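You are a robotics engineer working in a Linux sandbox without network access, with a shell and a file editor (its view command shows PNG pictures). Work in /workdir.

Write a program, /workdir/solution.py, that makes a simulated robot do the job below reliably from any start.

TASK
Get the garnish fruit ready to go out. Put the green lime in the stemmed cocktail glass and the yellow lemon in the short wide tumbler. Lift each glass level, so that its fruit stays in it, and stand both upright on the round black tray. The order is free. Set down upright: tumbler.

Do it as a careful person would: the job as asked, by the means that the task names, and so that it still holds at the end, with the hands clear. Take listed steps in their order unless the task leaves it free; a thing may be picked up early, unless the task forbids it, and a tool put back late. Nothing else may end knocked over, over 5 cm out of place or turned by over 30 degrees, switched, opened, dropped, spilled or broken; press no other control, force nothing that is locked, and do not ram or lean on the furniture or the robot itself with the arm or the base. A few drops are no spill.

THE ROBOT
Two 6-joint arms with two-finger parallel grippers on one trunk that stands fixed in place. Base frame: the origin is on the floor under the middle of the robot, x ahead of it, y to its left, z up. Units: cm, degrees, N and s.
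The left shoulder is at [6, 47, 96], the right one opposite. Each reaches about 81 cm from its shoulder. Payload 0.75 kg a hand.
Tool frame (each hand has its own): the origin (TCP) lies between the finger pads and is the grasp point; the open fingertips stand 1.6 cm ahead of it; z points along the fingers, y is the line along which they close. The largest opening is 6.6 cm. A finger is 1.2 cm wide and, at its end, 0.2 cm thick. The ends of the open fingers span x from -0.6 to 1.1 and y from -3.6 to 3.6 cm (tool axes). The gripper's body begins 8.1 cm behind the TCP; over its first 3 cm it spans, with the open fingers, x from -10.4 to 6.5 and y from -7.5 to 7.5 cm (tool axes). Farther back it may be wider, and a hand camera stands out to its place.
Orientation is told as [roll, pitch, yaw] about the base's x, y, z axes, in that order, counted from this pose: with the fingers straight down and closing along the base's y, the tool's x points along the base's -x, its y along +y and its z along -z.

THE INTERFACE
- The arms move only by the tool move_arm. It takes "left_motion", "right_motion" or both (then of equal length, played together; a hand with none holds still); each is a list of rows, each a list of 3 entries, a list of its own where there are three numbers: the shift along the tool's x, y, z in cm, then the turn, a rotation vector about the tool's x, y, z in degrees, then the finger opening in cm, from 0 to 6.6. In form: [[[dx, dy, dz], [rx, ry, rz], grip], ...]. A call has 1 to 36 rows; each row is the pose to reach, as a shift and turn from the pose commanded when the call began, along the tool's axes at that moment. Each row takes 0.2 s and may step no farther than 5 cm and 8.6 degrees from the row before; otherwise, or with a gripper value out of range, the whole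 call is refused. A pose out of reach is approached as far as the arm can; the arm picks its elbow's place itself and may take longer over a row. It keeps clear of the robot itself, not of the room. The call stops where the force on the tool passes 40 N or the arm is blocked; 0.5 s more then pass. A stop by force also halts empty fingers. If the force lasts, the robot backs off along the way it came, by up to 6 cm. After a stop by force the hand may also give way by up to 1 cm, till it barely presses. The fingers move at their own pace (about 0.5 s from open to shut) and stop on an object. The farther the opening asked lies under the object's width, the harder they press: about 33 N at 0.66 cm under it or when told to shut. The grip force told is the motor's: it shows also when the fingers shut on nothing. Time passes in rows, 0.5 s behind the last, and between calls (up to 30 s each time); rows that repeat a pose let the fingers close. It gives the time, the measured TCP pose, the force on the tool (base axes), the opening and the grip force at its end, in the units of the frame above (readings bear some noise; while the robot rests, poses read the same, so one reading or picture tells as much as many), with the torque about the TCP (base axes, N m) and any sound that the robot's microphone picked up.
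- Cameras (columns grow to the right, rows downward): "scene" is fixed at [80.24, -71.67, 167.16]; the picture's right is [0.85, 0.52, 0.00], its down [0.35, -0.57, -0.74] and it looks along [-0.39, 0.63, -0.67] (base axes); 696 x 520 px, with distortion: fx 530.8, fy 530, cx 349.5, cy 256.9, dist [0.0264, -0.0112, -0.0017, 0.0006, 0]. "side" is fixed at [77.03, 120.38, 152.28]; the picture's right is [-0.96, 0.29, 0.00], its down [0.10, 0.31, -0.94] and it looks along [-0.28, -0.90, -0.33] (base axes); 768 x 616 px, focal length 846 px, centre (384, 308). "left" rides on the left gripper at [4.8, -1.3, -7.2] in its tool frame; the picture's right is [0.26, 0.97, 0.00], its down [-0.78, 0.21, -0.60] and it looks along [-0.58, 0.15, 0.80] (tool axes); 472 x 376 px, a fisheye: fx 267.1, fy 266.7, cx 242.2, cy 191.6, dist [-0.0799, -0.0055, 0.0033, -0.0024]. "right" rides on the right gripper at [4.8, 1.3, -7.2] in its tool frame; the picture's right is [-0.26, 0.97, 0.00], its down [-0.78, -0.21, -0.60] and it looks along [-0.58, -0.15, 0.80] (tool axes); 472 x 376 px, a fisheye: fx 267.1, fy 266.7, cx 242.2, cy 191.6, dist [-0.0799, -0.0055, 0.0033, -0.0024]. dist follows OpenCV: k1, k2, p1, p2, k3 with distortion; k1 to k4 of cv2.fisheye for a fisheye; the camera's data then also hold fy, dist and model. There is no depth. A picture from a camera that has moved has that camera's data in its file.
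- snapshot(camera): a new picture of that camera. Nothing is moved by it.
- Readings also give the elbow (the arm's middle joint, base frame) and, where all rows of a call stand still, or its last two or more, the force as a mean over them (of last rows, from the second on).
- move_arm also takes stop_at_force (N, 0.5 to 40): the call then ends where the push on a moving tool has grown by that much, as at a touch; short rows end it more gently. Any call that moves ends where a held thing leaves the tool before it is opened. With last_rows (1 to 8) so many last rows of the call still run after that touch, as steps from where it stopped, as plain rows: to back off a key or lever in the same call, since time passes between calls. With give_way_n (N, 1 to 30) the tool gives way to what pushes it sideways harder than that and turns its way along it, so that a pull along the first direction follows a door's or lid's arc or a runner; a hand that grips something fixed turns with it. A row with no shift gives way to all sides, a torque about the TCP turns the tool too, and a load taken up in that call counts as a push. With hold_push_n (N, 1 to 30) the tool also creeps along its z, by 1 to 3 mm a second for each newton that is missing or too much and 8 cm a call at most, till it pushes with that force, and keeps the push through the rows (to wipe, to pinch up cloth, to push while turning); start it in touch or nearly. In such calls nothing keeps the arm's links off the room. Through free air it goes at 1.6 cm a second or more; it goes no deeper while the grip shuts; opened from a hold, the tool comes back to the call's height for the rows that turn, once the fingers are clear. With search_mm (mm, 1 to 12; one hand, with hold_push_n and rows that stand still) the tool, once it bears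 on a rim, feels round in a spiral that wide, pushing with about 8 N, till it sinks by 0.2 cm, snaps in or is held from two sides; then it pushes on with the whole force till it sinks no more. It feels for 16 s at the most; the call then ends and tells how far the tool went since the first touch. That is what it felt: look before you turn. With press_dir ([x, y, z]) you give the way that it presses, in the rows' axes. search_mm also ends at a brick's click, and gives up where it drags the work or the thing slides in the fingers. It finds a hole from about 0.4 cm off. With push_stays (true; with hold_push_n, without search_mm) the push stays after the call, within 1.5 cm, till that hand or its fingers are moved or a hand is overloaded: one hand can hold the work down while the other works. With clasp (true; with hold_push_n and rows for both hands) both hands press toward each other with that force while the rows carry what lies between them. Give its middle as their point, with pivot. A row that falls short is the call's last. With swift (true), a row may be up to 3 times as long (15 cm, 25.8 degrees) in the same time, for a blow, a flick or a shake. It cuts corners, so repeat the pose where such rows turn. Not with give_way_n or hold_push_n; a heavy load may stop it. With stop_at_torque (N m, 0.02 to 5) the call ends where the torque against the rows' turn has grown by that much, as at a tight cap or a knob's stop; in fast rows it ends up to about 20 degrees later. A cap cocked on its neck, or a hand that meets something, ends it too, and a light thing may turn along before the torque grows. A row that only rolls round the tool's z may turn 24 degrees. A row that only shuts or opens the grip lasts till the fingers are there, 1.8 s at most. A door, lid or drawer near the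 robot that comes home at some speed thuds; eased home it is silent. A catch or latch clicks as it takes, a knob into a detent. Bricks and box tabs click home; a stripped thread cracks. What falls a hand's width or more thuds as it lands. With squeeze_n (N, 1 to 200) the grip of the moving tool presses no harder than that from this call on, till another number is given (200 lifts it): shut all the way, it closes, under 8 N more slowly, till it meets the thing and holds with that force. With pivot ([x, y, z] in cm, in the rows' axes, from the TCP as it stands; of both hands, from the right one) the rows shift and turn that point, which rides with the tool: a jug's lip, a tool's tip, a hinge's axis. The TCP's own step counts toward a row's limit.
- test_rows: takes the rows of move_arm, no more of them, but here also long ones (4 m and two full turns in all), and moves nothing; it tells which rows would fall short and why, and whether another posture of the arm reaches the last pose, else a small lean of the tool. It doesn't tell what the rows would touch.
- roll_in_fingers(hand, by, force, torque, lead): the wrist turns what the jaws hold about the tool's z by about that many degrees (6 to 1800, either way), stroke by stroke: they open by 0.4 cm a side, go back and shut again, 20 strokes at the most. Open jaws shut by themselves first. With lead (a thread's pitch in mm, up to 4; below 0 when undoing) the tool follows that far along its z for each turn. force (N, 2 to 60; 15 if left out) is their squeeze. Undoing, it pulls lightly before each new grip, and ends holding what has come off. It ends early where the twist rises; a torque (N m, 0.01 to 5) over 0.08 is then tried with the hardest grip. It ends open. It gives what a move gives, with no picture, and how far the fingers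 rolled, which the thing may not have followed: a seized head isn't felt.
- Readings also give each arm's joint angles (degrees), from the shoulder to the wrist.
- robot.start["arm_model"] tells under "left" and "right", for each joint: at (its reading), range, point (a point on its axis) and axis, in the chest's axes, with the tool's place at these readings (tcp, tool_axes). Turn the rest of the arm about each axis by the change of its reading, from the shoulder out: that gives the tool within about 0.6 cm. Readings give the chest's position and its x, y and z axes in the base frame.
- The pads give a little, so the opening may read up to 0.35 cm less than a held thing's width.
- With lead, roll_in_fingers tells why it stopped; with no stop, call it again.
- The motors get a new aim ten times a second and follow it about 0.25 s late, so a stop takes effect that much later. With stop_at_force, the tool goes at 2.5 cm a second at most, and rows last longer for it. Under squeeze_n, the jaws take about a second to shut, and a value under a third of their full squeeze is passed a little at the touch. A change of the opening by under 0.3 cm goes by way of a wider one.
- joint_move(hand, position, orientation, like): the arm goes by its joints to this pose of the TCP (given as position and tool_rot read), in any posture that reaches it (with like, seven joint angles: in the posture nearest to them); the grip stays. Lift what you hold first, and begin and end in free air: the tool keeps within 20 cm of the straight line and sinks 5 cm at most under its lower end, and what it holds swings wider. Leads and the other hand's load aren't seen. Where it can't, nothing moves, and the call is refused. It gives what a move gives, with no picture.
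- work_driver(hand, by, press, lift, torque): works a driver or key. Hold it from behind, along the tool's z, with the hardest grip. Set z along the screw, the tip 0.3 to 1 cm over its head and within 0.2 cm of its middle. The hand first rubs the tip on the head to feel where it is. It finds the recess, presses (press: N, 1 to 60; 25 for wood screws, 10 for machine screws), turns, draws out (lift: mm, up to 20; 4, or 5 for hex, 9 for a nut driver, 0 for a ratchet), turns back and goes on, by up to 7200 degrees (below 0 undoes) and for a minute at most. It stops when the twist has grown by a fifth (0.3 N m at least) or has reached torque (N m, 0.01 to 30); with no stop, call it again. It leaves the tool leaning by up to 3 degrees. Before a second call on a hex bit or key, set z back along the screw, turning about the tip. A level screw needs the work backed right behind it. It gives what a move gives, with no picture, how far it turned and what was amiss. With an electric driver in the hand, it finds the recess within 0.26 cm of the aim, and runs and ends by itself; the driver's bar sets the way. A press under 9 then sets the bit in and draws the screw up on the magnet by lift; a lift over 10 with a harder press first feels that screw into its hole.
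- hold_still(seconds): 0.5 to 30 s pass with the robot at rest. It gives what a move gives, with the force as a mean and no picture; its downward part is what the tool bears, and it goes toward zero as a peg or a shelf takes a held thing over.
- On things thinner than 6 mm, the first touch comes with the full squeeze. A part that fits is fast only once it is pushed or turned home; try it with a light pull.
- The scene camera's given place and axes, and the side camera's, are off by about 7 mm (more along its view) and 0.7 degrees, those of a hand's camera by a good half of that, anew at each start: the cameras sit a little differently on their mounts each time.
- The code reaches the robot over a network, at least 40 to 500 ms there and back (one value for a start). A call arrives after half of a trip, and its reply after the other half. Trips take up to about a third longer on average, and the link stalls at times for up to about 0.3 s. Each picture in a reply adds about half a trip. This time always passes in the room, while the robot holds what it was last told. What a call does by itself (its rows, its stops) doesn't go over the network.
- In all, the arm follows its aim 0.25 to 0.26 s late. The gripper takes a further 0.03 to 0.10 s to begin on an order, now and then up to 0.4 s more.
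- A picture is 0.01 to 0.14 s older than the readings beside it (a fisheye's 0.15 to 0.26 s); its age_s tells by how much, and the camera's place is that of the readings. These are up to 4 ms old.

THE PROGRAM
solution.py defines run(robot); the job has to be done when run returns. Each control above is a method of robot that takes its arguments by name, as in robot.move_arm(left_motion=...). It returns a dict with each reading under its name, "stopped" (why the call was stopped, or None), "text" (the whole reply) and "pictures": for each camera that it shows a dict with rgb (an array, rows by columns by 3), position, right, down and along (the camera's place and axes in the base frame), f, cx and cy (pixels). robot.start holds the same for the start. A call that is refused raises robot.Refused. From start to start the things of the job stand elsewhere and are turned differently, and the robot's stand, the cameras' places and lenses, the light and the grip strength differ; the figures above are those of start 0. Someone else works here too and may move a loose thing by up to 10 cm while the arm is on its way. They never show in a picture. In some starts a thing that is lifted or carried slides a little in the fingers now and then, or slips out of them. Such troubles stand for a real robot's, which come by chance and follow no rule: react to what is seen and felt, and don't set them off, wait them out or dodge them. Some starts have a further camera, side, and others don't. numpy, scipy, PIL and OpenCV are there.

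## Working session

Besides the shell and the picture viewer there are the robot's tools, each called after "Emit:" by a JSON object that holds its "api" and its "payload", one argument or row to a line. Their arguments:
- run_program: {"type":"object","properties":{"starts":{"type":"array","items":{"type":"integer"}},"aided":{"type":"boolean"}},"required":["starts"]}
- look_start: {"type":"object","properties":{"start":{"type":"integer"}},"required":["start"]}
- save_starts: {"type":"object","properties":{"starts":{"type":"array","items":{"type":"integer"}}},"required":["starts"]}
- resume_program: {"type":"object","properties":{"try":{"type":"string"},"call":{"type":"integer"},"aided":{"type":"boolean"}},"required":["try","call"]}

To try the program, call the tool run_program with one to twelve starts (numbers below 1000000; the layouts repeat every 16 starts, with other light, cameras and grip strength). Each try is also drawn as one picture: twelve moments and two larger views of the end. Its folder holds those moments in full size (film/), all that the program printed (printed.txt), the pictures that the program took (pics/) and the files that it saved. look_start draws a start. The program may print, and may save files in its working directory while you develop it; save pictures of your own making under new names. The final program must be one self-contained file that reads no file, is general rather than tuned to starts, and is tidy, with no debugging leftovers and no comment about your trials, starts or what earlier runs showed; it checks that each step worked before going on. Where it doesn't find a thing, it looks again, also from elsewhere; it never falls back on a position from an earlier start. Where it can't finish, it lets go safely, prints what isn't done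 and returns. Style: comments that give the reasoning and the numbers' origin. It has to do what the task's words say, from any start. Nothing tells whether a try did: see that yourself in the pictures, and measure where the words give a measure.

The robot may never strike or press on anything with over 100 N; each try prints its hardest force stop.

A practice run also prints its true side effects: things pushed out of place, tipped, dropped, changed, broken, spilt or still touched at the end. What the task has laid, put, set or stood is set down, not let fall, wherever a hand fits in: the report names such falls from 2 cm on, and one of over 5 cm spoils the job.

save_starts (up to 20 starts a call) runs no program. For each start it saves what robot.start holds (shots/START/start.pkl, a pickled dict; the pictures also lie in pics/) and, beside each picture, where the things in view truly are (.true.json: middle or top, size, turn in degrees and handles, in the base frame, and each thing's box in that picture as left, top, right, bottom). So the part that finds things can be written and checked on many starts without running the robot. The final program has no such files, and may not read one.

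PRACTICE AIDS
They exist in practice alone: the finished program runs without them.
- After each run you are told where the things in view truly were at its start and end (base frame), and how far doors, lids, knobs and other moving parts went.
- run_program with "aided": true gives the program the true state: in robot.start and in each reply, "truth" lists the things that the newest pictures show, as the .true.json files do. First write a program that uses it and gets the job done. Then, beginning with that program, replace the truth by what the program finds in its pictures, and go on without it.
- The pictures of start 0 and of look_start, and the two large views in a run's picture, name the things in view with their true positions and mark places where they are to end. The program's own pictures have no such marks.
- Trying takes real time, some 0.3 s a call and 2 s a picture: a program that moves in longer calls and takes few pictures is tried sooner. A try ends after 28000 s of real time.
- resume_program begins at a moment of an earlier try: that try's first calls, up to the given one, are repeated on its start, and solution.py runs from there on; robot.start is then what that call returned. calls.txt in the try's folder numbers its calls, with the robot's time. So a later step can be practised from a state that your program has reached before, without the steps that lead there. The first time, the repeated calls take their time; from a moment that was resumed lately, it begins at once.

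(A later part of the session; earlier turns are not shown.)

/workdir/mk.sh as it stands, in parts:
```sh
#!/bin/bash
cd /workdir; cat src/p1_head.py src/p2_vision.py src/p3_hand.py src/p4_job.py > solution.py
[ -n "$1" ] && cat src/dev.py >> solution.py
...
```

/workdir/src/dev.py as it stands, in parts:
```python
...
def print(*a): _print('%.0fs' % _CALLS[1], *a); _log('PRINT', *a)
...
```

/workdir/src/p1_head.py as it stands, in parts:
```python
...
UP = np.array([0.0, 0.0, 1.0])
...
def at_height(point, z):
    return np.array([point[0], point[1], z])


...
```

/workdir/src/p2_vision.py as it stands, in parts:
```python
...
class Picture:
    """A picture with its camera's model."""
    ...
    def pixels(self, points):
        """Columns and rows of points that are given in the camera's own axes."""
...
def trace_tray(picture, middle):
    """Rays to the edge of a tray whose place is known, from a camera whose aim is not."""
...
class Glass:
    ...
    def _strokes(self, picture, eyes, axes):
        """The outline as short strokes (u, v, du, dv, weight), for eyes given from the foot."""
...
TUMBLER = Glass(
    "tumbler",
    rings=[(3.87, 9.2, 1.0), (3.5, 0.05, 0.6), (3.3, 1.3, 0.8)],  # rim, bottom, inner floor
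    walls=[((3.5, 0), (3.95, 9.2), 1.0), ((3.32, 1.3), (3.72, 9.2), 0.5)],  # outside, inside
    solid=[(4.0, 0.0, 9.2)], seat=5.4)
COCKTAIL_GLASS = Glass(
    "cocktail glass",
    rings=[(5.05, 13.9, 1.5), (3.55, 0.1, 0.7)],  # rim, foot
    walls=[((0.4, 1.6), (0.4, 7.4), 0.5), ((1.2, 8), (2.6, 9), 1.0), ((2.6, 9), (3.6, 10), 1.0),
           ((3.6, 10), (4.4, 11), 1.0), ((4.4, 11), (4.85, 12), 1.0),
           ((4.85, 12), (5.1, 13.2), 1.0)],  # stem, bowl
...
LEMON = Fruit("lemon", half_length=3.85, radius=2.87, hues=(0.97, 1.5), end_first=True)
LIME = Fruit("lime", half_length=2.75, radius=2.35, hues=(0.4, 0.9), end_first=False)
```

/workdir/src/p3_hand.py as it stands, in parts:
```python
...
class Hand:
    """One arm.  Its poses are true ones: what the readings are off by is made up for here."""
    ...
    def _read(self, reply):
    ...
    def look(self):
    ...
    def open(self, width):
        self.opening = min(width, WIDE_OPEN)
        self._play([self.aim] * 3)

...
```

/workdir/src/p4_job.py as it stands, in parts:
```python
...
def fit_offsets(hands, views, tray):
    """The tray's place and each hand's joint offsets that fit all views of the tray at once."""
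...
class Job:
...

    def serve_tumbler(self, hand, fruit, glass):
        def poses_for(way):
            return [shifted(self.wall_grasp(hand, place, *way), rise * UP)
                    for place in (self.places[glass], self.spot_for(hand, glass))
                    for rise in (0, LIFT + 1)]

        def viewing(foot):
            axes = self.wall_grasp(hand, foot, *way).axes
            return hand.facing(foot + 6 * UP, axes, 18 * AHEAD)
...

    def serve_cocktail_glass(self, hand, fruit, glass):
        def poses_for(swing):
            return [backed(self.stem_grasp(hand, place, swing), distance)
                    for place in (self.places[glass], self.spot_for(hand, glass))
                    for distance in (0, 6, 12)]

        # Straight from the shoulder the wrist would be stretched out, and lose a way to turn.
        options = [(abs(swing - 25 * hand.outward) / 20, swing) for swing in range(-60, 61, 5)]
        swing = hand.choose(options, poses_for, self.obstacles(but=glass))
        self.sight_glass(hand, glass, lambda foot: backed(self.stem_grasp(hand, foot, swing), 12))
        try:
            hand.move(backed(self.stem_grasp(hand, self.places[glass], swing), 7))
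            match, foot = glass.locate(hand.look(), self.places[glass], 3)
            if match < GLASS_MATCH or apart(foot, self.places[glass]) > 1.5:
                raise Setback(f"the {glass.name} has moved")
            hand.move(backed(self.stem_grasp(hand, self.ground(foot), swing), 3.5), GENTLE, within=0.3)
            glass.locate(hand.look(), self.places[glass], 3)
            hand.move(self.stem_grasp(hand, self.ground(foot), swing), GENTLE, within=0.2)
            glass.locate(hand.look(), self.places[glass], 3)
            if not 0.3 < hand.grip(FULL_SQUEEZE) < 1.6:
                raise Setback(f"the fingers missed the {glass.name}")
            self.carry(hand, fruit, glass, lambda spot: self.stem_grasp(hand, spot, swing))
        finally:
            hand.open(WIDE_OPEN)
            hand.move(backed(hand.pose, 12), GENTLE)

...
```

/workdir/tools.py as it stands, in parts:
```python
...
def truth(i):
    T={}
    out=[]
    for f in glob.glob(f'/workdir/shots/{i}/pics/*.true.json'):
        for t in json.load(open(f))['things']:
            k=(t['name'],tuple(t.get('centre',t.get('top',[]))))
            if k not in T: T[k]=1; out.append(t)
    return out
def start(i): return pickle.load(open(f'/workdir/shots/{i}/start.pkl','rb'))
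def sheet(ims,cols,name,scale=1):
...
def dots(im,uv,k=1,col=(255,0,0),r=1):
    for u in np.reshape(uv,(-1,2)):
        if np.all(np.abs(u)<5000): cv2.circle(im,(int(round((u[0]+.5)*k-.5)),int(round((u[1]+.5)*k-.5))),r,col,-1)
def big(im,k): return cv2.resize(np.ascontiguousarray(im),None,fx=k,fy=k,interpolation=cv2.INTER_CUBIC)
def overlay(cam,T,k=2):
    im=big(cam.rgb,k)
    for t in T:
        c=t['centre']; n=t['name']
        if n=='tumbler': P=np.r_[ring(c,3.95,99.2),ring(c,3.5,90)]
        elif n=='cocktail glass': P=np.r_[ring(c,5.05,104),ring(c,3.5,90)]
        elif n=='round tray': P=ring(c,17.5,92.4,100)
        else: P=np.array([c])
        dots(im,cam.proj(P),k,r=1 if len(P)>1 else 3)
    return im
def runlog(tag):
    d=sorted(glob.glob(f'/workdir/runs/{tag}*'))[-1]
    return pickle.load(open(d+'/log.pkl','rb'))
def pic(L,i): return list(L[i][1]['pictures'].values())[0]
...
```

```bash
cd /workdir && cat > dv.py <<'E'
from tools import pickle,glob,np,cv2,sheet,big,dots,start,truth
exec(''.join(open(f'/workdir/src/{n}.py').read() for n in ('p1_head','p2_vision','p3_hand','p4_job')))
np.set_printoptions(suppress=True,precision=2,linewidth=200)
G={'tumbler':TUMBLER,'cocktail glass':COCKTAIL_GLASS}; FR={'lemon':LEMON,'lime':LIME}
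def pics(tag):
    out=[]
    for d in pickle.load(open(sorted(glob.glob(f'/workdir/runs/{tag}'))[-1]+'/log.pkl','rb')):
        p=Picture.__new__(Picture); p.__dict__.update(d); p.rgb=p.rgb.astype(np.float32); p.free=p.free.astype(np.float32); p._colours=None; p._edges={}; out.append(p)
    return out
def tfoot(p,n): return np.array(p.truth[n]['centre'])-G[n].height/2*UP
def show(p,draw=True):
    im=(p.rgb*(.7+.3*p.free[...,None])).astype(np.uint8)
    for u in p.uses if draw else []:
        if u[0]=='glass':
            a,b,_,_,w=G[u[1]]._strokes(p,(p.eye-u[4][1])[None],p.axes); dots(im,np.c_[a[0],b[0]][w[0]>0][::3],1,(255,0,0)); cv2.putText(im,'%.2f'%u[4][0],(5,45),0,.6,(0,255,255),2)
    cv2.putText(im,f'{p.n} {p.where}',(5,im.shape[0]-8),0,.6,(0,255,255),2)
    return im if p.fisheye else cv2.resize(im,(472,353),interpolation=cv2.INTER_AREA)
if __name__=='__main__':
    import sys
    P=pics(sys.argv[1]); sheet([show(P[int(i)],len(sys.argv)<4) for i in sys.argv[2].split(',')],4,'v/a.png',.8)
E
grep -a "P[0-9]* hand \(tumbler\|cocktail\)" runs/006_start1/log.txt | tr -s ' ' | cut -c1-80
```

```text
 22 42.3 P11 hand tumbler 0.42 err [ 0.14 -0.23 -0.51]
 41 84.8 P17 hand tumbler 0.28 err [ 0.74 0.37 -0.2 ]
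 46 90.8 P19 hand tumbler 0.30 err [ 0.97 0.43 -0.19]
 50 96.3 P20 hand tumbler 0.26 err [ 0.56 0.41 -0.13]
 55 102.6 P22 hand tumbler 0.29 err [ 0.95 0.41 -0.23]
 75 143.5 P26 hand tumbler 0.44 err [-0. -0.33 -0.33]
 94 186.2 P32 hand tumbler 0.29 err [ 0.65 0.37 -0.17]
 99 192.3 P34 hand tumbler 0.30 err [ 0.91 0.42 -0.2 ]
103 197.8 P35 hand tumbler 0.25 err [ 0.68 0.37 -0.26]
108 204.1 P37 hand tumbler 0.28 err [ 0.98 0.44 -0.18]
128 245.6 P41 hand tumbler 0.44 err [ 0.12 -0.31 -0.4 ]
147 288.0 P47 hand tumbler 0.29 err [ 0.7 0.35 -0.21]
152 294.1 P49 hand tumbler 0.29 err [ 0.81 0.34 -0.18]
157 300.2 P51 hand tumbler 0.34 err [ 0.76 0.34 -0.21]
161 305.8 P52 hand tumbler 0.27 err [ 0.66 0.35 -0.14]
180 345.3 P56 hand tumbler 0.43 err [-0. -0.27 -0.37]
198 386.6 P62 hand tumbler 0.28 err [ 0.74 0.4 -0.21]
203 392.8 P64 hand tumbler 0.28 err [ 0.84 0.4 -0.17]
208 398.8 P66 hand tumbler 0.29 err [ 0.78 0.38 -0.15]
213 404.9 P68 hand tumbler 0.31 err [ 0.83 0.34 -0.12]
233 448.4 P71 hand tumbler 0.41 err [ 0.06 -0.26 -0.34]
251 488.9 P77 hand tumbler 0.31 err [ 0.73 0.38 -0.27]
255 494.3 P79 hand tumbler 0.21 err [ 0.06 0.34 -0.14]
259 499.2 P81 hand tumbler 0.28 err [-0.17 0.21 0.06]
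274 521.9 P84 hand tumbler 0.22 err [-0.08 -0.14 -0.37]
278 527.4 P85 hand tumbler 0.32 err [ 0.27 -0.4 -0.45]
282 533.8 P86 hand tumbler 0.36 err [ 0.15 0.11 -0.44]
284 536.9 P87 hand tumbler 0.29 err [-0.15 0.1 -0.08]
316 587.3 P94 hand tumbler 0.48 err [-0.79 0.5 0.4 ]
322 598.0 P98 hand cocktail glass 0.59 err [-0.12 -0.32 -0.44]
338 626.1 P103 hand cocktail glass 0.60 err [ 0.08 -0.44 -0.33]
341 629.9 P105 hand cocktail glass 0.55 err [-0.04 -0.46 -0.3 ]
346 636.1 P107 hand cocktail glass 0.52 err [-0. -0.47 -0.27]
360 657.4 P110 hand cocktail glass 0.50 err [-0.11 -0.35 -0.52]
365 662.1 P114 hand cocktail glass 0.49 err [-0.19 -0.3 -0.53]
368 668.7 P115 hand cocktail glass 0.44 err [ 0.67 -0.8 0.25]
370 671.4 P116 hand cocktail glass 0.40 err [ 0.87 -0.84 0.35]
373 675.7 P117 hand cocktail glass 0.35 err [ 0.9 -0.89 0.41]
376 679.9 P118 hand cocktail glass 0.22 err [ 1.3 -1.06 0.34]
401 722.9 P125 hand cocktail glass 0.55 err [ 0.21 -0.8 -0.59]
```

```bash
cd /workdir && python dv.py 006_start1 1,2,3,4,5,6,11,12,17,18,79,81,84,85,86,87,89,90,91,94,103,105,114,115 && awk '$1>=251' runs/006_start1/log.txt | tr -s ' ' | sed 's/insert\/sight_glass/sight/;s/serve_cocktail_glass/coupe/;s/serve_tumbler/tumb/;s/advance\///' | cut -c1-170 | grep -v shows
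```

```text
251 488.9 P77 hand tumbler 0.31 err [ 0.73 0.38 -0.27]
251 488.9 P77 hand lemon err [1.07 0.18 0.19] yaw -40 rise 80/101 mis 0.026
253 492.9 l fill/insert 8 [ 61.5 28.4 106.4] e [-0.2 -0.1 -0.3] F21 w 5.42 q [-3 33 4] lemo[61.7, 28.3, 104.6, 91] 
254 494.3 l fill/insert 2 [ 61.7 28.5 106.7] e [-0.2 -0.2 -0.4] F22 w 5.42 q [-2 34 3] lemo[61.9, 28.4, 104.9, 91] 
255 494.3 P79 hand lemon err [ 1. -0.06 -0.17] yaw -34 rise 82/91 mis 0.029
255 494.3 P79 hand tumbler 0.21 err [ 0.06 0.34 -0.14]
256 494.3 P80 SCENE tumbler 0.21 err [-0.58 6.31 0.04]
257 497.8 l fill/insert 5 [ 61.7 28.6 104.7] e [0.1 0. 0.4] F7 w 5.42 q [-3 30 4] lemo[61.9, 28.4, 102.9, 91] 
258 499.2 l fill/insert 2 [ 61.7 28.6 104.2] e [0.1 0.1 0.3] F7 w 5.42 q [-3 29 4] lemo[61.9, 28.4, 102.4, 91] 
259 499.2 P81 hand tumbler 0.28 err [-0.17 0.21 0.06]
260 501.9 l fill/insert 5 [ 61.7 28.5 101.3] e [ 0. -0.1 0.4] F7 w 5.42 q [-4 24 5] lemo[61.9, 28.4, 99.5, 91] 
261 503.3 l fill/insert 2 [ 61.7 28.5 100.9] e [ 0.1 -0.1 0.3] F8 w 5.42 q [-4 23 5] lemo[61.9, 28.4, 99.1, 91] 
262 504.7 l fill/insert 2 [ 61.7 28.5 100.6] e [ 0.1 -0.1 0.3] F7 w 5.42 q [-4 23 5] lemo[61.9, 28.4, 98.8, 91] 
263 506.1 l fill/insert 2 [ 61.8 28.5 100.3] e [ 0.2 -0.1 0.5] F8 w 5.42 q [-4 22 5] lemo[62.0, 28.4, 98.5, 91] 
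264 507.4 l fill/insert 2 [ 61.8 28.4 100.3] e [ 0.2 -0.1 0.7] F12 w 5.42 q [-4 21 5] 
265 508.8 l fill/insert 2 [ 61.9 28.4 100.2] e [ 0.2 -0.1 1.1] F11 w 5.42 q [-4 21 5] 
266 510.4 l fill/insert 3 [ 61.8 28.5 100.2] e [ 0.2 -0.1 0.2] F9 w 5.42 q [-4 21 5] 
267 512.8 l fill/insert open 3 [ 61.8 28.4 100.3] e [ 0.2 -0.2 0.2] F5 w 6.23 q [-5 21 5] lemo[62.1, 28.3, 94.2, 121] tumb[62.2, 28.4, 94.6, 0] 
268 515.6 l fill/insert 9 [ 62.1 28.4 103.7] e [ 0.3 -0. -2.5] F10 w 6.23 q [-4 32 4] 
271 518.8 l find_glass/look_at 3 [ 62.3 28.3 108.3] e [ 0.1 -0. -1.2] F15 w 6.6 q [-4 43 3] 
272 520.5 l find_glass/look_at 4 [ 57.5 32.8 108.1] e [ 0.7 -0.3 -1.4] F21 w 6.6 q [-2 57 4] 
273 521.9 l find_glass/look_at 2 [ 57.3 32.9 106.9] e [ 0.5 -0.2 -1.4] F22 w 6.6 q [-2 55 4] 
274 521.9 P84 hand tumbler 0.22 err [-0.08 -0.14 -0.37]
275 524.0 l find_glass/look_at 2 [ 57.3 32.9 109.3] e [-0.1 -0. -0.2] F21 w 6.6 q [-3 60 4] 
276 526.0 l find_glass/look_at 5 [ 50.2 29.4 108.4] e [ 0.5 -0.3 -1.1] F19 w 6.6 q [-3 54 4] 
277 527.4 l find_glass/look_at 2 [ 50. 29.4 107.2] e [ 0.4 -0.3 -1. ] F20 w 6.6 q [-3 52 4] 
278 527.4 P85 hand tumbler 0.32 err [ 0.27 -0.4 -0.45]
279 529.6 l tumb/sight_glass 2 [ 49.9 29.4 109.2] e [-0.1 0. -0.3] F17 w 6.6 q [-3 56 4] 
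280 532.0 l tumb/sight_glass 7 [ 58.7 29.3 109.3] e [-0.1 -0.2 -0.2] F25 w 6.6 q [ 2 66 1] 
281 533.8 l tumb/sight_glass 4 [ 59.1 29.3 105.5] e [ 0.2 -0.3 0.3] F9 w 6.6 q [ 2 59 1] 
282 533.8 P86 hand tumbler 0.36 err [ 0.15 0.11 -0.44]
283 536.9 l tumb 6 [ 63.7 31.8 101.9] e [-0.2 -0.2 -0.2] F18 w 2.6 q [ 5 58 -4] 
284 536.9 P87 hand tumbler 0.29 err [-0.15 0.1 -0.08]
285 539.5 l tumb 4 [ 63.9 31.8 100.4] e [ 0.1 -0.1 0.6] F7 w 2.39 q [ 5 54 -4] 
286 540.8 l tumb 2 [63.9 31.9 99.6] e [ 0.1 -0.3 0.3] F10 w 2.39 q [ 5 53 -5] 
287 542.6 l tumb open 3 [63.9 31.9 99.4] e [ 0.1 -0.2 0.1] F5 w 1.46 q [ 5 53 -5] 
288 544.2 l tumb 3 [64. 31.9 98.6] e [ 0.1 -0.1 0.6] F9 w 1.46 q [ 5 51 -5] 
289 545.5 l tumb 2 [63.9 31.9 97.9] e [ 0.1 -0.2 0.4] F8 w 1.46 q [ 6 50 -6] 
290 547.7 l tumb grip 5 [63.9 31.9 97.9] e [ 0.2 -0.2 0.4] F6 w 0.62 q [ 6 50 -6] lemo[62.4, 28.5, 94.4, 121] tumb[62.5, 28.5, 94.7, 2] 
293 551.7 l tumb/carry 7 [ 63.8 32. 100.9] e [-0.1 0.1 -1.3] F23 w 0.62 q [ 5 58 -5] lemo[62.3, 28.5, 97.3, 119] tumb[62.3, 28.5, 97.7, 2] 
294 553.4 l tumb/carry 3 [ 63.9 31.9 102.5] e [-0. 0. -1.] F28 w 0.62 q [ 5 60 -5] lemo[62.4, 28.4, 98.9, 119] tumb[62.4, 28.4, 99.2, 2] 
296 558.8 l tumb/carry 19 [ 45.6 12.6 100.8] e [ 0.4 0. -2.5] F24 w 0.62 q [ 6 52 -6] lemo[42.6, 10.1, 97.2, 117] tumb[42.6, 10.0, 97.6, 3] 
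298 561.4 l tumb/carry 5 [45.4 12.6 99.2] e [ 0.2 0.1 -1.4] F14 w 0.59 q [ 6 48 -7] lemo[42.4, 10.1, 95.5, 118] tumb[42.5, 10.0, 95.9, 3] 
299 562.8 l tumb/carry 2 [45.4 12.6 98.9] e [ 0.1 0.1 -1.3] F12 w 0.59 q [ 6 47 -7] lemo[42.4, 10.1, 95.3, 118] tumb[42.4, 10.1, 95.6, 3] 
300 564.1 l tumb/carry 2 [45.4 12.6 98.8] e [ 0.1 0.1 -1.1] F12 w 0.59 q [ 6 47 -7] 
301 565.5 l tumb/carry 2 [45.4 12.5 98.7] e [ 0.2 0. -0.9] F11 w 0.59 q [ 6 46 -7] lemo[42.5, 10.0, 95.0, 119] tumb[42.5, 10.0, 95.4, 2] 
302 566.9 l tumb/carry 2 [45.4 12.5 98.4] e [ 0.1 0. -0.8] F11 w 0.59 q [ 6 45 -7] lemo[42.4, 10.0, 94.7, 119] tumb[42.5, 10.0, 95.1, 2] 
303 568.2 l tumb/carry 2 [45.4 12.5 98.4] e [ 0.2 -0. -0.4] F10 w 0.59 q [ 6 45 -7] 
304 569.6 l tumb/carry 2 [45.5 12.4 98.4] e [ 0.3 -0.2 -0.1] F14 w 0.59 q [ 6 44 -7] lemo[42.6, 9.8, 94.7, 121] tumb[42.6, 9.8, 95.1, 2] 
305 570.9 l tumb/carry 2 [45.6 12.3 98.4] e [ 0.3 -0.2 0.2] F17 w 0.59 q [ 7 44 -8] 
306 572.3 l tumb/carry 2 [45.6 12.3 98.4] e [ 0.3 -0.2 0.6] F19 w 0.59 q [ 7 43 -8] 
307 573.7 l tumb/carry 2 [45.6 12.3 98.4] e [ 0.3 -0.2 0.9] F19 w 0.59 q [ 7 42 -8] 
308 575.0 l tumb/carry 2 [45.6 12.3 98.4] e [ 0.3 -0.2 0.2] F3 w 0.59 q [ 7 42 -8] 
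309 577.1 l tumb open 3 [45.6 12.3 98.4] e [ 0.3 -0.2 0.2] F2 w 1.49 q [ 7 42 -8] lemo[42.6, 9.6, 94.6, 121] tumb[42.7, 9.6, 95.0, 0] 
310 580.3 l tumb 11 [ 45.8 12.2 103.4] e [ 0.2 -0.2 -2. ] F10 w 1.49 q [ 5 55 -6] lemo[42.8, 9.7, 94.6, 121] 
313 583.8 l find_glass/look_at 3 [ 45.7 12.2 109.3] e [-0. 0. -0.2] F23 w 6.6 q [ 4 68 -4] 
314 586.0 l find_glass/look_at 6 [ 34.3 15.6 108.7] e [ 0.4 -0.3 -0.8] F17 w 6.6 q [-2 54 4] 
315 587.3 l find_glass/look_at 2 [ 34.3 15.6 108.2] e [ 0.4 -0.3 -0.6] F18 w 6.6 q [-3 52 4] 
316 587.3 P94 hand tumbler 0.48 err [-0.79 0.5 0.4 ]
317 592.4 l finish 17 [ 30.4 46.8 115.3] e [ 0.3 -0.2 -0.4] F9 w 6.6 q [ -1 108 3] 
318 592.4 P95 SCENE lime err [-2.61 -0.6 0.17] yaw -3 rise 1/0 mis 0.038
321 598.0 r find_glass/look_at 11 [ 45.6 -30.7 110.6] e [-0.2 -0.1 0.3] F8 w 6.6 q [-2 58 7] 
322 598.0 P98 hand cocktail glass 0.59 err [-0.12 -0.32 -0.44]
323 598.0 P99 SCENE lime err [-2.59 -0.62 0.15] yaw -2 rise 1/0 mis 0.040
324 603.1 r fill/pick 13 [ 43.3 -32.6 109.4] e [-0.1 0. -0.1] F21 w 6.6 q [ -1 101 -38] 
325 604.6 r fill/pick 3 [ 43.6 -32.5 107.2] e [0.1 0.1 0.1] F10 w 6.6 q [ -1 96 -39] 
326 604.6 P100 hand lime err [-0.31 -0.55 -0.12] yaw 3 rise 0/0 mis 0.015
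327 607.4 r fill/pick 6 [ 45.7 -32.4 100.7] e [0. 0.1 0.6] F7 w 6.6 q [ -1 85 -44] 
328 608.8 r fill/pick 2 [ 45.8 -32.5 100.1] e [0.1 0.2 0.5] F8 w 6.6 q [ -1 84 -44] 
329 608.8 P101 hand lime err [-0.15 -0.58 -0.06] yaw 2 rise 0/0 mis 0.012
330 611.0 r fill/pick 3 [ 45.9 -32.4 97.2] e [0.1 0.1 0.5] F7 w 6.6 q [ -1 79 -44] 
331 612.4 r fill/pick 2 [ 45.8 -32.6 96.6] e [0. 0.2 0.5] F8 w 6.6 q [ -1 78 -44] 
332 612.4 P102 hand lime err [-0.02 -0.57 -0.11] yaw 4 rise 0/0 mis 0.013
333 614.8 r fill/pick 3 [ 46.1 -32.4 93.6] e [0.2 0.1 0.4] F7 w 6.6 q [ -1 73 -46] 
334 616.1 r fill/pick 2 [ 45.9 -32.6 93. ] e [0.1 0.1 0.3] F8 w 6.6 q [ -1 72 -46] 
335 618.9 r fill grip 5 [ 45.9 -32.6 92.9] e [0.1 0.1 0.2] F5 w 4.43 q [ -1 72 -46] 
336 622.3 r sight 12 [ 46.1 -32.6 108.7] e [ 0.2 -0. -0.8] F16 w 4.43 q [ -1 103 -46] lime[46.1, -32.0, 108.0, 1] 
337 626.1 r sight 14 [ 51.5 -21.5 111.8] e [-0.1 -0.1 -0.3] F23 w 4.43 q [-6 78 15] lime[51.7, -20.7, 111.7, 29] 
338 626.1 P103 hand cocktail glass 0.60 err [ 0.08 -0.44 -0.33]
338 626.1 P103 hand lime err [ 0.69 -0.39 -1.21] yaw 10 rise 24/29 mis 0.051
340 629.9 r fill/insert 6 [ 55.9 -26.8 110. ] e [-0.1 0.3 0.3] F8 w 4.43 q [-3 74 7] lime[56.2, -26.2, 110.0, 30] 
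341 629.9 P105 hand lime err [ 0.68 -0.16 -1.14] yaw 11 rise 29/30 mis 0.042
341 629.9 P105 hand cocktail glass 0.55 err [-0.04 -0.46 -0.3 ]
342 629.9 P106 SCENE cocktail glass 0.48 err [-2.51 -0.44 0.04]
343 633.3 r fill/insert 5 [ 56. -26.9 106.8] e [ 0. 0.2 -0.4] F13 w 4.43 q [-2 68 7] lime[56.3, -26.2, 106.8, 29] 
344 634.7 r fill/insert 2 [ 56. -27.1 106.7] e [ 0.1 0.1 -1. ] F12 w 4.43 q [-2 69 6] lime[56.3, -26.5, 106.7, 28] 
345 636.1 r fill/insert 2 [ 55.9 -27.1 107.2] e [ 0. 0.1 -0.9] F18 w 4.43 q [-2 70 6] lime[56.2, -26.5, 107.2, 28] 
346 636.1 P107 hand cocktail glass 0.52 err [-0. -0.47 -0.27]
347 639.2 r fill/insert 7 [ 56.1 -27. 103.5] e [ 0.1 0. -0.5] F13 w 4.43 q [-2 62 7] lime[56.4, -26.4, 103.5, 29] 
348 640.5 r fill/insert 2 [ 56. -27. 103.1] e [ 0. 0. -0.5] F13 w 4.43 q [-2 62 7] lime[56.3, -26.5, 103.1, 29] 
349 641.9 r fill/insert 2 [ 56.1 -27. 103. ] e [ 0.1 0.1 -0.3] F15 w 4.43 q [-2 61 7] 
350 643.3 r fill/insert 2 [ 56.2 -27. 102.9] e [ 0.2 0.1 -0. ] F23 w 4.43 q [-2 60 7] lime[56.5, -26.4, 102.9, 29] 
351 644.6 r fill/insert 2 [ 56.2 -26.9 102.9] e [0.3 0.1 0.3] F22 w 4.4 q [-2 60 7] 
352 646.0 r fill/insert 2 [ 56.3 -26.9 102.9] e [0.3 0.1 0.6] F24 w 4.4 q [-2 59 7] 
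353 647.4 r fill/insert 2 [ 56.3 -26.9 102.9] e [0.3 0.1 1. ] F25 w 4.4 q [-2 58 7] lime[56.6, -26.3, 102.9, 31] 
354 649.0 r fill/insert 3 [ 56. -27. 102.9] e [0. 0. 0.2] F8 w 4.4 q [-2 59 7] lime[56.3, -26.4, 102.9, 30] cock[56.7, -26.2, 97.1, 1] 
355 650.8 r fill/insert open 3 [ 56. -27. 103.1] e [0. 0. 0.4] F5 w 5.15 q [-2 60 6] lime[56.6, -26.3, 101.9, 17] cock[56.6, -26.3, 97.1, 3] 
356 653.5 r fill/insert 9 [ 55.9 -27.1 108.9] e [-0.1 -0.1 -0.1] F25 w 5.21 q [-2 72 7] lime[57.2, -26.0, 101.7, 11] cock[56.9, -26.2, 97.0, 0] 
359 657.4 r find_glass/look_at 6 [ 46.7 -30.8 109.4] e [ 0.5 0.2 -0.9] F18 w 6.6 q [-2 58 7] 
360 657.4 P110 hand cocktail glass 0.50 err [-0.11 -0.35 -0.52]
361 657.4 P111 SCENE lime err [ 1.95 -8.76 -9.06] yaw 5 rise 0/11 mis 0.090
361 657.4 PRINT Looking again: the right hand finds no way to get there.
364 662.1 r find_glass/look_at 2 [ 46.2 -30.4 109.4] e [ 0.5 0.2 -0.9] F16 w 6.6 q [-2 58 7] 
365 662.1 P114 hand cocktail glass 0.49 err [-0.19 -0.3 -0.53]
366 666.3 r coupe/sight_glass 12 [ 46. -26. 109.4] e [ 0.1 -0. -0.1] F9 w 6.6 q [-68 50 91] 
367 668.7 r coupe/sight_glass 7 [ 45.9 -26. 101.4] e [ 0.1 -0.1 0.5] F7 w 6.6 q [-84 46 115] 
368 668.7 P115 hand cocktail glass 0.44 err [ 0.67 -0.8 0.25]
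369 671.4 r coupe 5 [ 50.8 -26.8 98.5] e [-0.3 -0.2 -0. ] F15 w 6.6 q [-90 41 118] 
370 671.4 P116 hand cocktail glass 0.40 err [ 0.87 -0.84 0.35]
371 674.3 r coupe 6 [ 54. -26.9 96.7] e [-0.4 -0.1 -0.1] F15 w 6.6 q [-94 38 120] 
372 675.7 r coupe 2 [ 54.4 -26.9 96.9] e [-0.3 -0.2 -0.1] F15 w 6.6 q [-94 38 120] 
373 675.7 P117 hand cocktail glass 0.35 err [ 0.9 -0.89 0.41]
374 678.6 r coupe 6 [ 57.1 -27.2 95.1] e [-0.3 -0.2 -0.1] F15 w 6.6 q [-97 36 122] 
375 679.9 r coupe 2 [ 57.4 -27. 95.2] e [-0.4 -0.1 -0.1] F15 w 6.6 q [-96 36 121] 
376 679.9 P118 hand cocktail glass 0.22 err [ 1.3 -1.06 0.34]
377 683.0 r coupe grip 5 [ 57.6 -27. 95.2] e [-0.3 -0.2 -0.1] F13 w 0.71 q [-96 36 121] 
380 686.8 r coupe/carry 7 [ 57.4 -27.2 96.8] e [-0.2 -0.1 -2.7] F13 w 0.71 q [-84 36 106] lime[57.3, -26.0, 103.4, 9] cock[56.8, -26.2, 98.8, 1] 
381 688.7 r coupe/carry 5 [ 57.6 -27. 99.3] e [-0.2 -0.1 -2.9] F12 w 0.71 q [-78 36 99] lime[57.6, -25.8, 106.1, 9] cock[57.1, -26.0, 101.4, 1] 
383 694.2 r coupe/carry 19 [42.7 -4.6 99.7] e [ 0. -0.4 -0.7] F13 w 0.71 q [-82 36 103] lime[41.9, -3.3, 106.4, 12] cock[41.7, -3.6, 101.7, 1] 
385 696.9 r coupe/carry 5 [42.8 -4.3 97.7] e [ 0.1 -0.2 -0. ] F5 w 0.71 q [-88 36 111] lime[41.9, -3.2, 104.2, 12] cock[41.7, -3.4, 99.5, 2] 
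386 698.3 r coupe/carry 2 [42.8 -4.3 97.3] e [ 0.1 -0.1 -0.1] F4 w 0.71 q [-89 36 112] lime[41.9, -3.2, 103.9, 12] cock[41.7, -3.4, 99.2, 2] 
387 699.7 r coupe/carry 2 [42.8 -4.3 97. ] e [ 0.1 -0.1 -0. ] F5 w 0.71 q [-89 36 113] lime[41.9, -3.2, 103.5, 12] cock[41.7, -3.4, 98.8, 2] 
388 701.0 r coupe/carry 2 [42.7 -4.4 96.7] e [ 0.1 -0.2 0. ] F5 w 0.71 q [-90 36 114] lime[41.8, -3.2, 103.2, 12] cock[41.7, -3.5, 98.5, 2] 
389 702.5 r coupe/carry 2 [42.8 -4.3 96.3] e [ 0.1 -0.1 -0. ] F4 w 0.71 q [-91 36 115] lime[41.9, -3.2, 102.8, 12] cock[41.7, -3.4, 98.1, 2] 
390 703.8 r coupe/carry 2 [42.7 -4.3 95.9] e [ 0.1 -0.1 -0. ] F4 w 0.71 q [-92 36 116] lime[41.8, -3.1, 102.4, 12] cock[41.7, -3.4, 97.7, 1] 
391 705.2 r coupe/carry 2 [42.7 -4.3 95.7] e [ 0.1 -0.1 0.1] F4 w 0.71 q [-93 36 117] lime[41.8, -3.2, 102.2, 12] cock[41.7, -3.4, 97.5, 2] 
392 706.6 r coupe/carry 2 [42.8 -4.2 95.7] e [ 0.1 -0. 0.4] F5 w 0.71 q [-94 36 118] lime[42.0, -2.9, 102.1, 11] cock[41.8, -3.3, 97.4, 0] 
393 708.0 r coupe/carry 2 [42.8 -4.1 95.6] e [0.1 0. 0.7] F7 w 0.71 q [-94 36 118] 
394 709.4 r coupe/carry 2 [42.8 -4.2 95.6] e [0.1 0. 0.2] F3 w 0.71 q [-94 36 118] 
395 711.4 r coupe open 3 [42.7 -4.2 95.5] e [ 0.1 -0. 0. ] F4 w 6.57 q [-94 36 118] 
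396 715.8 r coupe 17 [33.2 -8.3 99.9] e [ 0.2 0.2 -1.2] F15 w 6.57 q [-83 45 112] 
399 719.5 r find_glass/look_at 5 [ 33.2 -8.3 107.6] e [-0. 0. -1.8] F9 w 6.57 q [-66 51 87] 
400 722.9 r find_glass/look_at 12 [ 33.4 -10.7 109.5] e [-0. 0.4 -1.3] F16 w 6.57 q [-3 59 8] 
401 722.9 P125 hand cocktail glass 0.55 err [ 0.21 -0.8 -0.59]
402 728.5 r finish 19 [ 30.3 -47. 115.4] e [ 0.3 0. -0.4] F8 w 6.57 q [ -1 110 6] 
```

View /workdir/v/a.png

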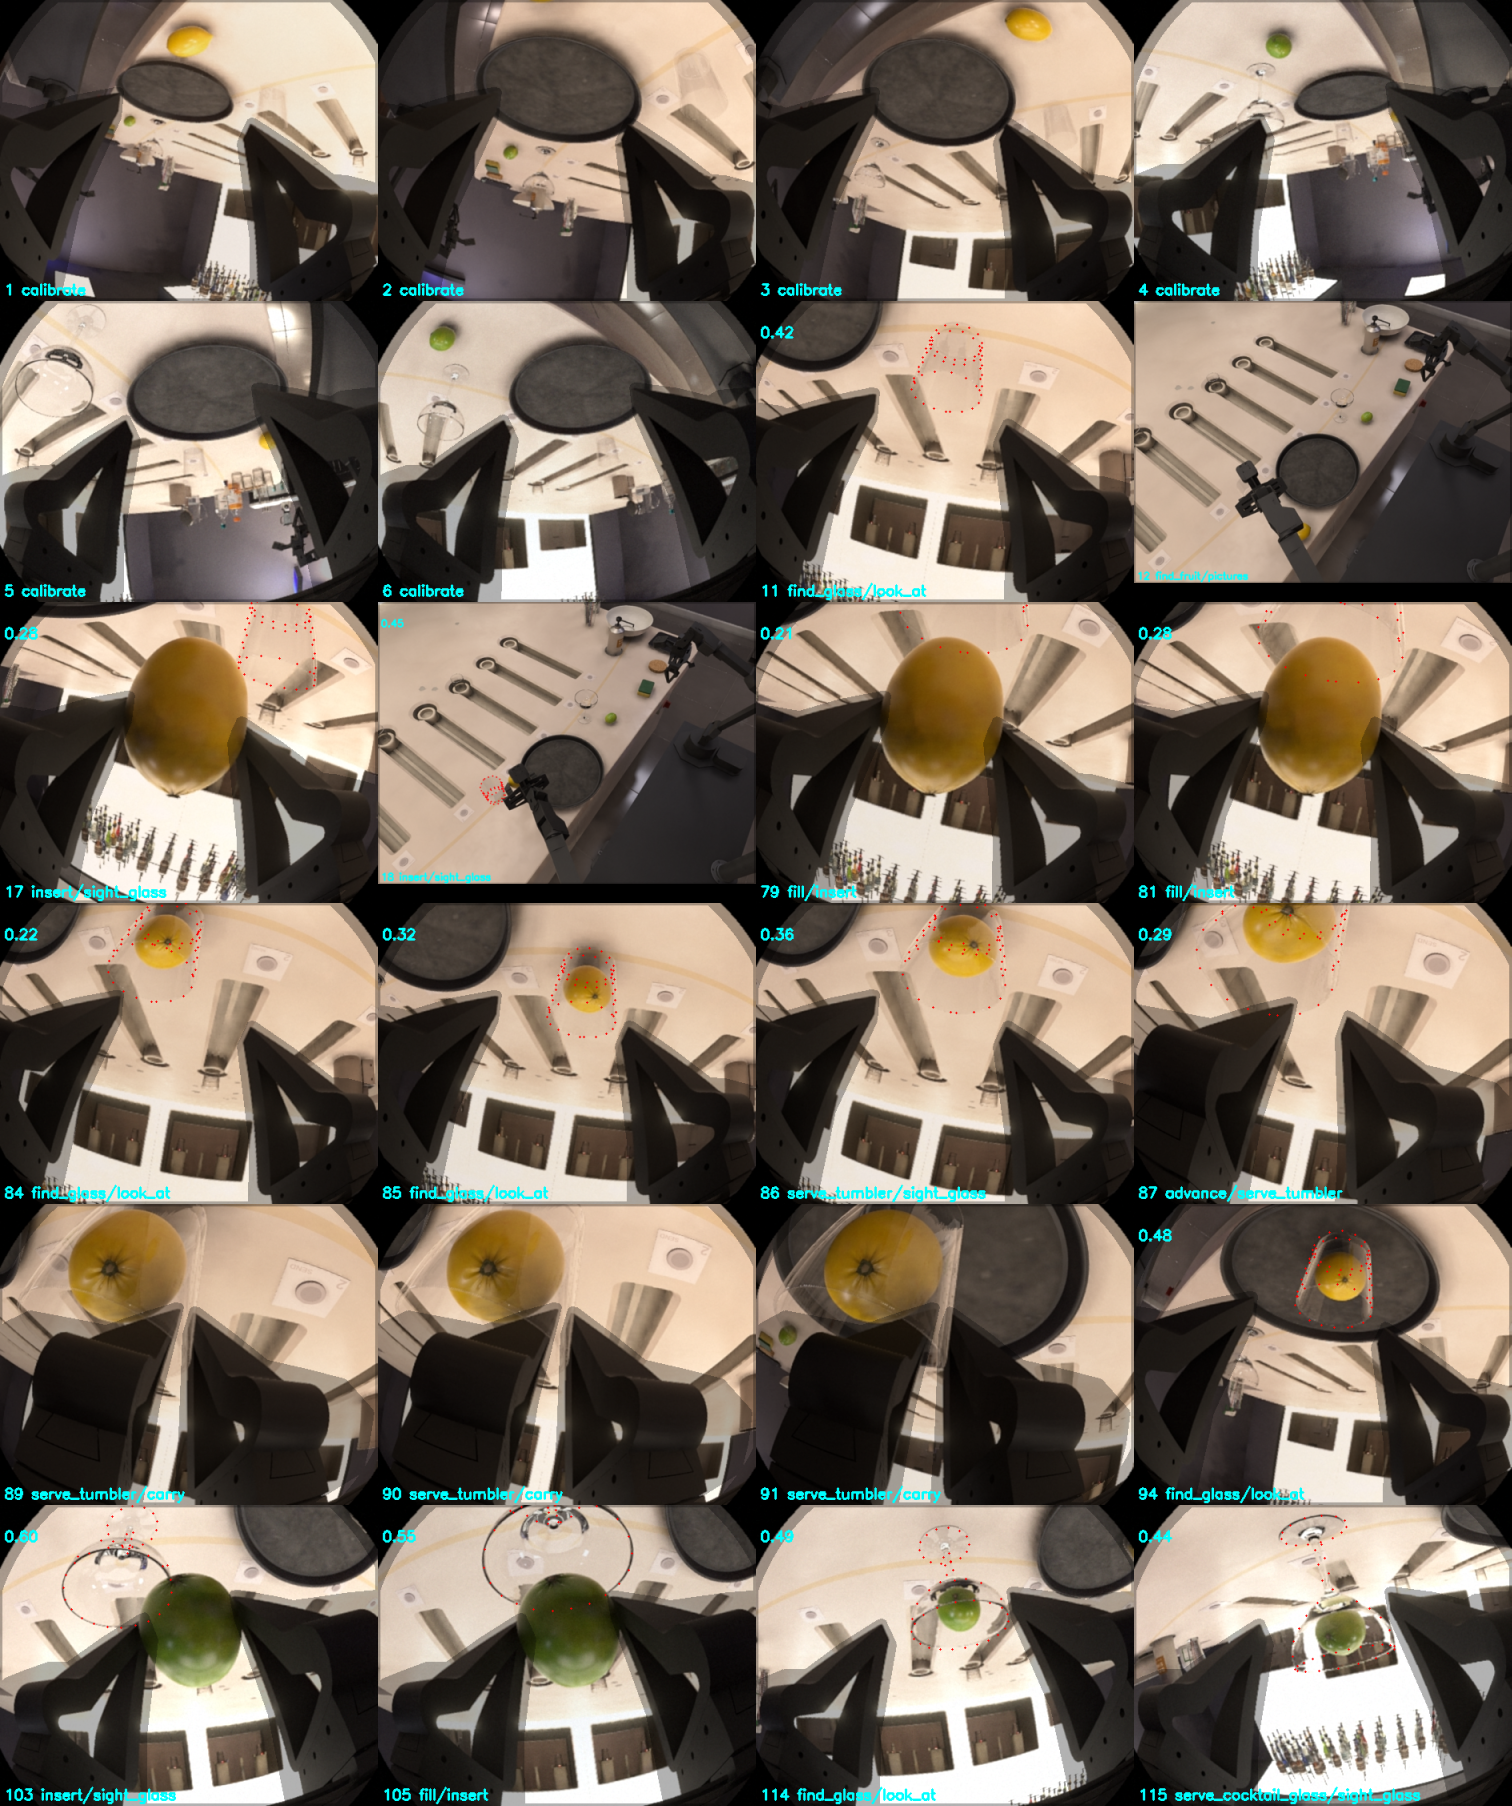

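```bash
cd /workdir && cat > t9.py <<'E'
from dv import *
import dv
from tools import runlog
class Rb: pass
def sets():
    out=[]
    for st in (4,11,13):
        L=runlog(f'005_start{st}'); rb=Rb(); rb.start=start(st); H={c:Hand(rb,c) for c in ('left','right')}; V=[]
        T=at_height([t for t in truth(st) if t['name']=='round tray'][0]['centre'],90)
        for tag,r in L:
            if tag!='snap': last=r; continue
            c=list(r['pictures'])[0]; H[c]._read(last); rb.snapshot=lambda camera:r; p=H[c].look()
            try: rays=trace_tray(p,T)
            except Setback: continue
            if len(rays)>55: V.append((c,H[c].joints,p,rays))
        out.append((st,T,V))
    for d in sorted(glob.glob('runs/00[6-9]*')):
        P=pics(d[5:]); T=at_height(P[0].truth['round tray']['centre'],90)
        out.append((d,T,[(p.hand[4],p.hand[3],p,trace_tray(p,T)) for p in P if p.fisheye and p.where.endswith('calibrate')]))
    return out
if __name__=='__main__':
  S=sets(); ims=[]
  for st,T,V in S:
    print(st,len(V),[len(v[3]) for v in V])
    for R,B in ((17.5,16.3),(17.5,17),(17.7,17),(17.5,17.5),(17.7,17.5),(17.9,17.9)):
        dv.TRAY_RADIUS,dv.TRAY_BOTTOM_RADIUS=R,B
        res=[]; ls=least_squares
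        dv.least_squares=lambda *a,**k:(res.append(ls(*a,**k)),res[-1])[1]
        m,o=fit_offsets(['left','right'],V,T); dv.least_squares=ls
        print('  ',R,B,(m-T)[:2],'cost %.1f prior %.1f'%(res[-1].cost,.5*res[-1].x@res[-1].x),o['left'],o['right'])
    for c,q,p,rays in V[1:5:2]:
        uv=np.stack(p.pixels(rays),-1); im=big(p.rgb.astype(np.uint8),3); dots(im,uv,3,(0,255,0)); a=np.maximum(uv.min(0).astype(int)-10,0)*3; ims.append(im[a[1]:a[1]+480,a[0]:a[0]+750])
  sheet(ims[2:],2,'v/a.png',.9)
E
python t9.py
```

```text
4 9 [60, 57, 77, 74, 86, 61, 92, 62, 74]
   17.5 16.3 [-1.55  0.07] cost 113.5 prior 37.1 [-0.12  0.05  0.64  3.84  1.8 ] [ 0.49  0.03 -5.03 -0.65 -5.4 ]
   17.5 17 [-0.95 -0.11] cost 98.6 prior 26.4 [ 0.33 -0.24  0.55  3.66  1.74] [ 0.42 -0.04 -5.11 -0.82 -4.74]
   17.7 17 [-0.71 -0.19] cost 97.0 prior 29.5 [ 0.69 -0.37  0.53  3.75  1.65] [ 0.05 -0.1  -5.13 -0.64 -4.29]
   17.5 17.5 [-0.2 -0.2] cost 143.8 prior 40.6 [ 1.19 -0.58  0.49  3.75  1.67] [ 0.19 -0.13 -5.16 -0.93 -3.78]
   17.7 17.5 [-0.04 -0.28] cost 134.4 prior 42.4 [ 1.36 -0.69  0.51  3.79  1.57] [-0.16 -0.19 -5.15 -0.72 -3.48]
   17.9 17.9 [ 0.93 -0.43] cost 188.1 prior 77.9 [ 2.51 -1.19  0.48  4.01  1.4 ] [-0.7  -0.35 -5.26 -0.68 -2.18]
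11 10 [60, 89, 62, 105, 73, 56, 74, 67, 94, 61]
   17.5 16.3 [-0.42  0.19] cost 105.9 prior 36.7 [ 0.54  0.1  -2.69 -0.23 -0.75] [ 0.08  0.19  0.8   0.48 -2.94]
   17.5 17 [0.57 0.28] cost 100.3 prior 28.9 [ 1.47 -0.44 -2.66  0.02 -1.06] [-0.31  0.09  0.78  0.2  -2.22]
   17.7 17 [0.95 0.22] cost 94.0 prior 35.5 [ 1.96 -0.56 -2.61  0.03 -1.14] [-0.73  0.1   0.71  0.15 -2.  ]
   17.5 17.5 [1.91 0.23] cost 179.9 prior 52.1 [ 2.69 -1.18 -2.6   0.25 -1.56] [-1.2   0.04  0.69 -0.05 -1.35]
   17.7 17.5 [2.08 0.22] cost 156.7 prior 53.5 [ 2.95 -1.21 -2.55  0.31 -1.6 ] [-1.41  0.04  0.66 -0.07 -1.24]
   17.9 17.9 [3.43 0.17] cost 212.3 prior 90.3 [ 4.27 -1.82 -2.44  0.53 -2.06] [-2.41  0.    0.54 -0.29 -0.4 ]
13 8 [63, 85, 83, 75, 63, 62, 81, 80]
   17.5 16.3 [-1.23 -0.14] cost 94.4 prior 35.4 [-0.07  0.44  0.34  2.42  3.98] [ 0.13 -0.1   1.43  0.11  3.09]
   17.5 17 [-0.13  0.15] cost 127.0 prior 51.2 [-0.15  0.39  0.66  2.12  2.37] [-0.12 -0.12  1.53 -0.36  3.92]
   17.7 17 [0.21 0.11] cost 113.1 prior 52.2 [0.22 0.37 0.63 2.06 2.08] [-0.42 -0.09  1.54 -0.4   4.25]
   17.5 17.5 [1.23 0.24] cost 204.8 prior 82.7 [0.37 0.28 0.76 1.62 0.9 ] [-0.77 -0.08  1.61 -0.71  4.96]
   17.7 17.5 [1.36 0.25] cost 183.5 prior 80.9 [0.53 0.29 0.78 1.67 0.73] [-0.88 -0.07  1.61 -0.76  5.12]
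   17.9 17.9 [2.66 0.32] cost 229.7 prior 116.3 [ 1.2   0.2   0.84  1.33 -0.64] [-1.64 -0.01  1.7  -1.07  6.12]
runs/006_start1 6 [107, 64, 65, 87, 69, 83]
   17.5 16.3 [-1.77 -0.33] cost 145.1 prior 58.9 [-0.4   1.45 -0.54 -0.75  1.37] [ 1.09  1.41  0.84 -2.82 -4.85]
   17.5 17 [-0.38 -0.26] cost 101.7 prior 47.6 [ 0.45  1.42 -0.74 -1.59  0.51] [ 0.29  1.18  0.98 -3.44 -4.15]
   17.7 17 [-0.11 -0.28] cost 128.4 prior 57.6 [ 0.69  1.4  -0.67 -1.6   0.4 ] [-0.03  1.28  0.95 -3.52 -4.15]
   17.5 17.5 [ 0.73 -0.23] cost 110.8 prior 58.6 [ 1.12  1.33 -0.82 -2.15 -0.13] [-0.39  1.04  1.02 -3.86 -3.55]
   17.7 17.5 [ 0.98 -0.24] cost 122.4 prior 66.0 [ 1.35  1.35 -0.77 -2.19 -0.2 ] [-0.68  1.12  1.   -3.95 -3.58]
   17.9 17.9 [ 2.15 -0.23] cost 161.6 prior 93.4 [ 2.14  1.27 -0.78 -2.64 -0.8 ] [-1.55  1.11  1.   -4.35 -3.11]
```

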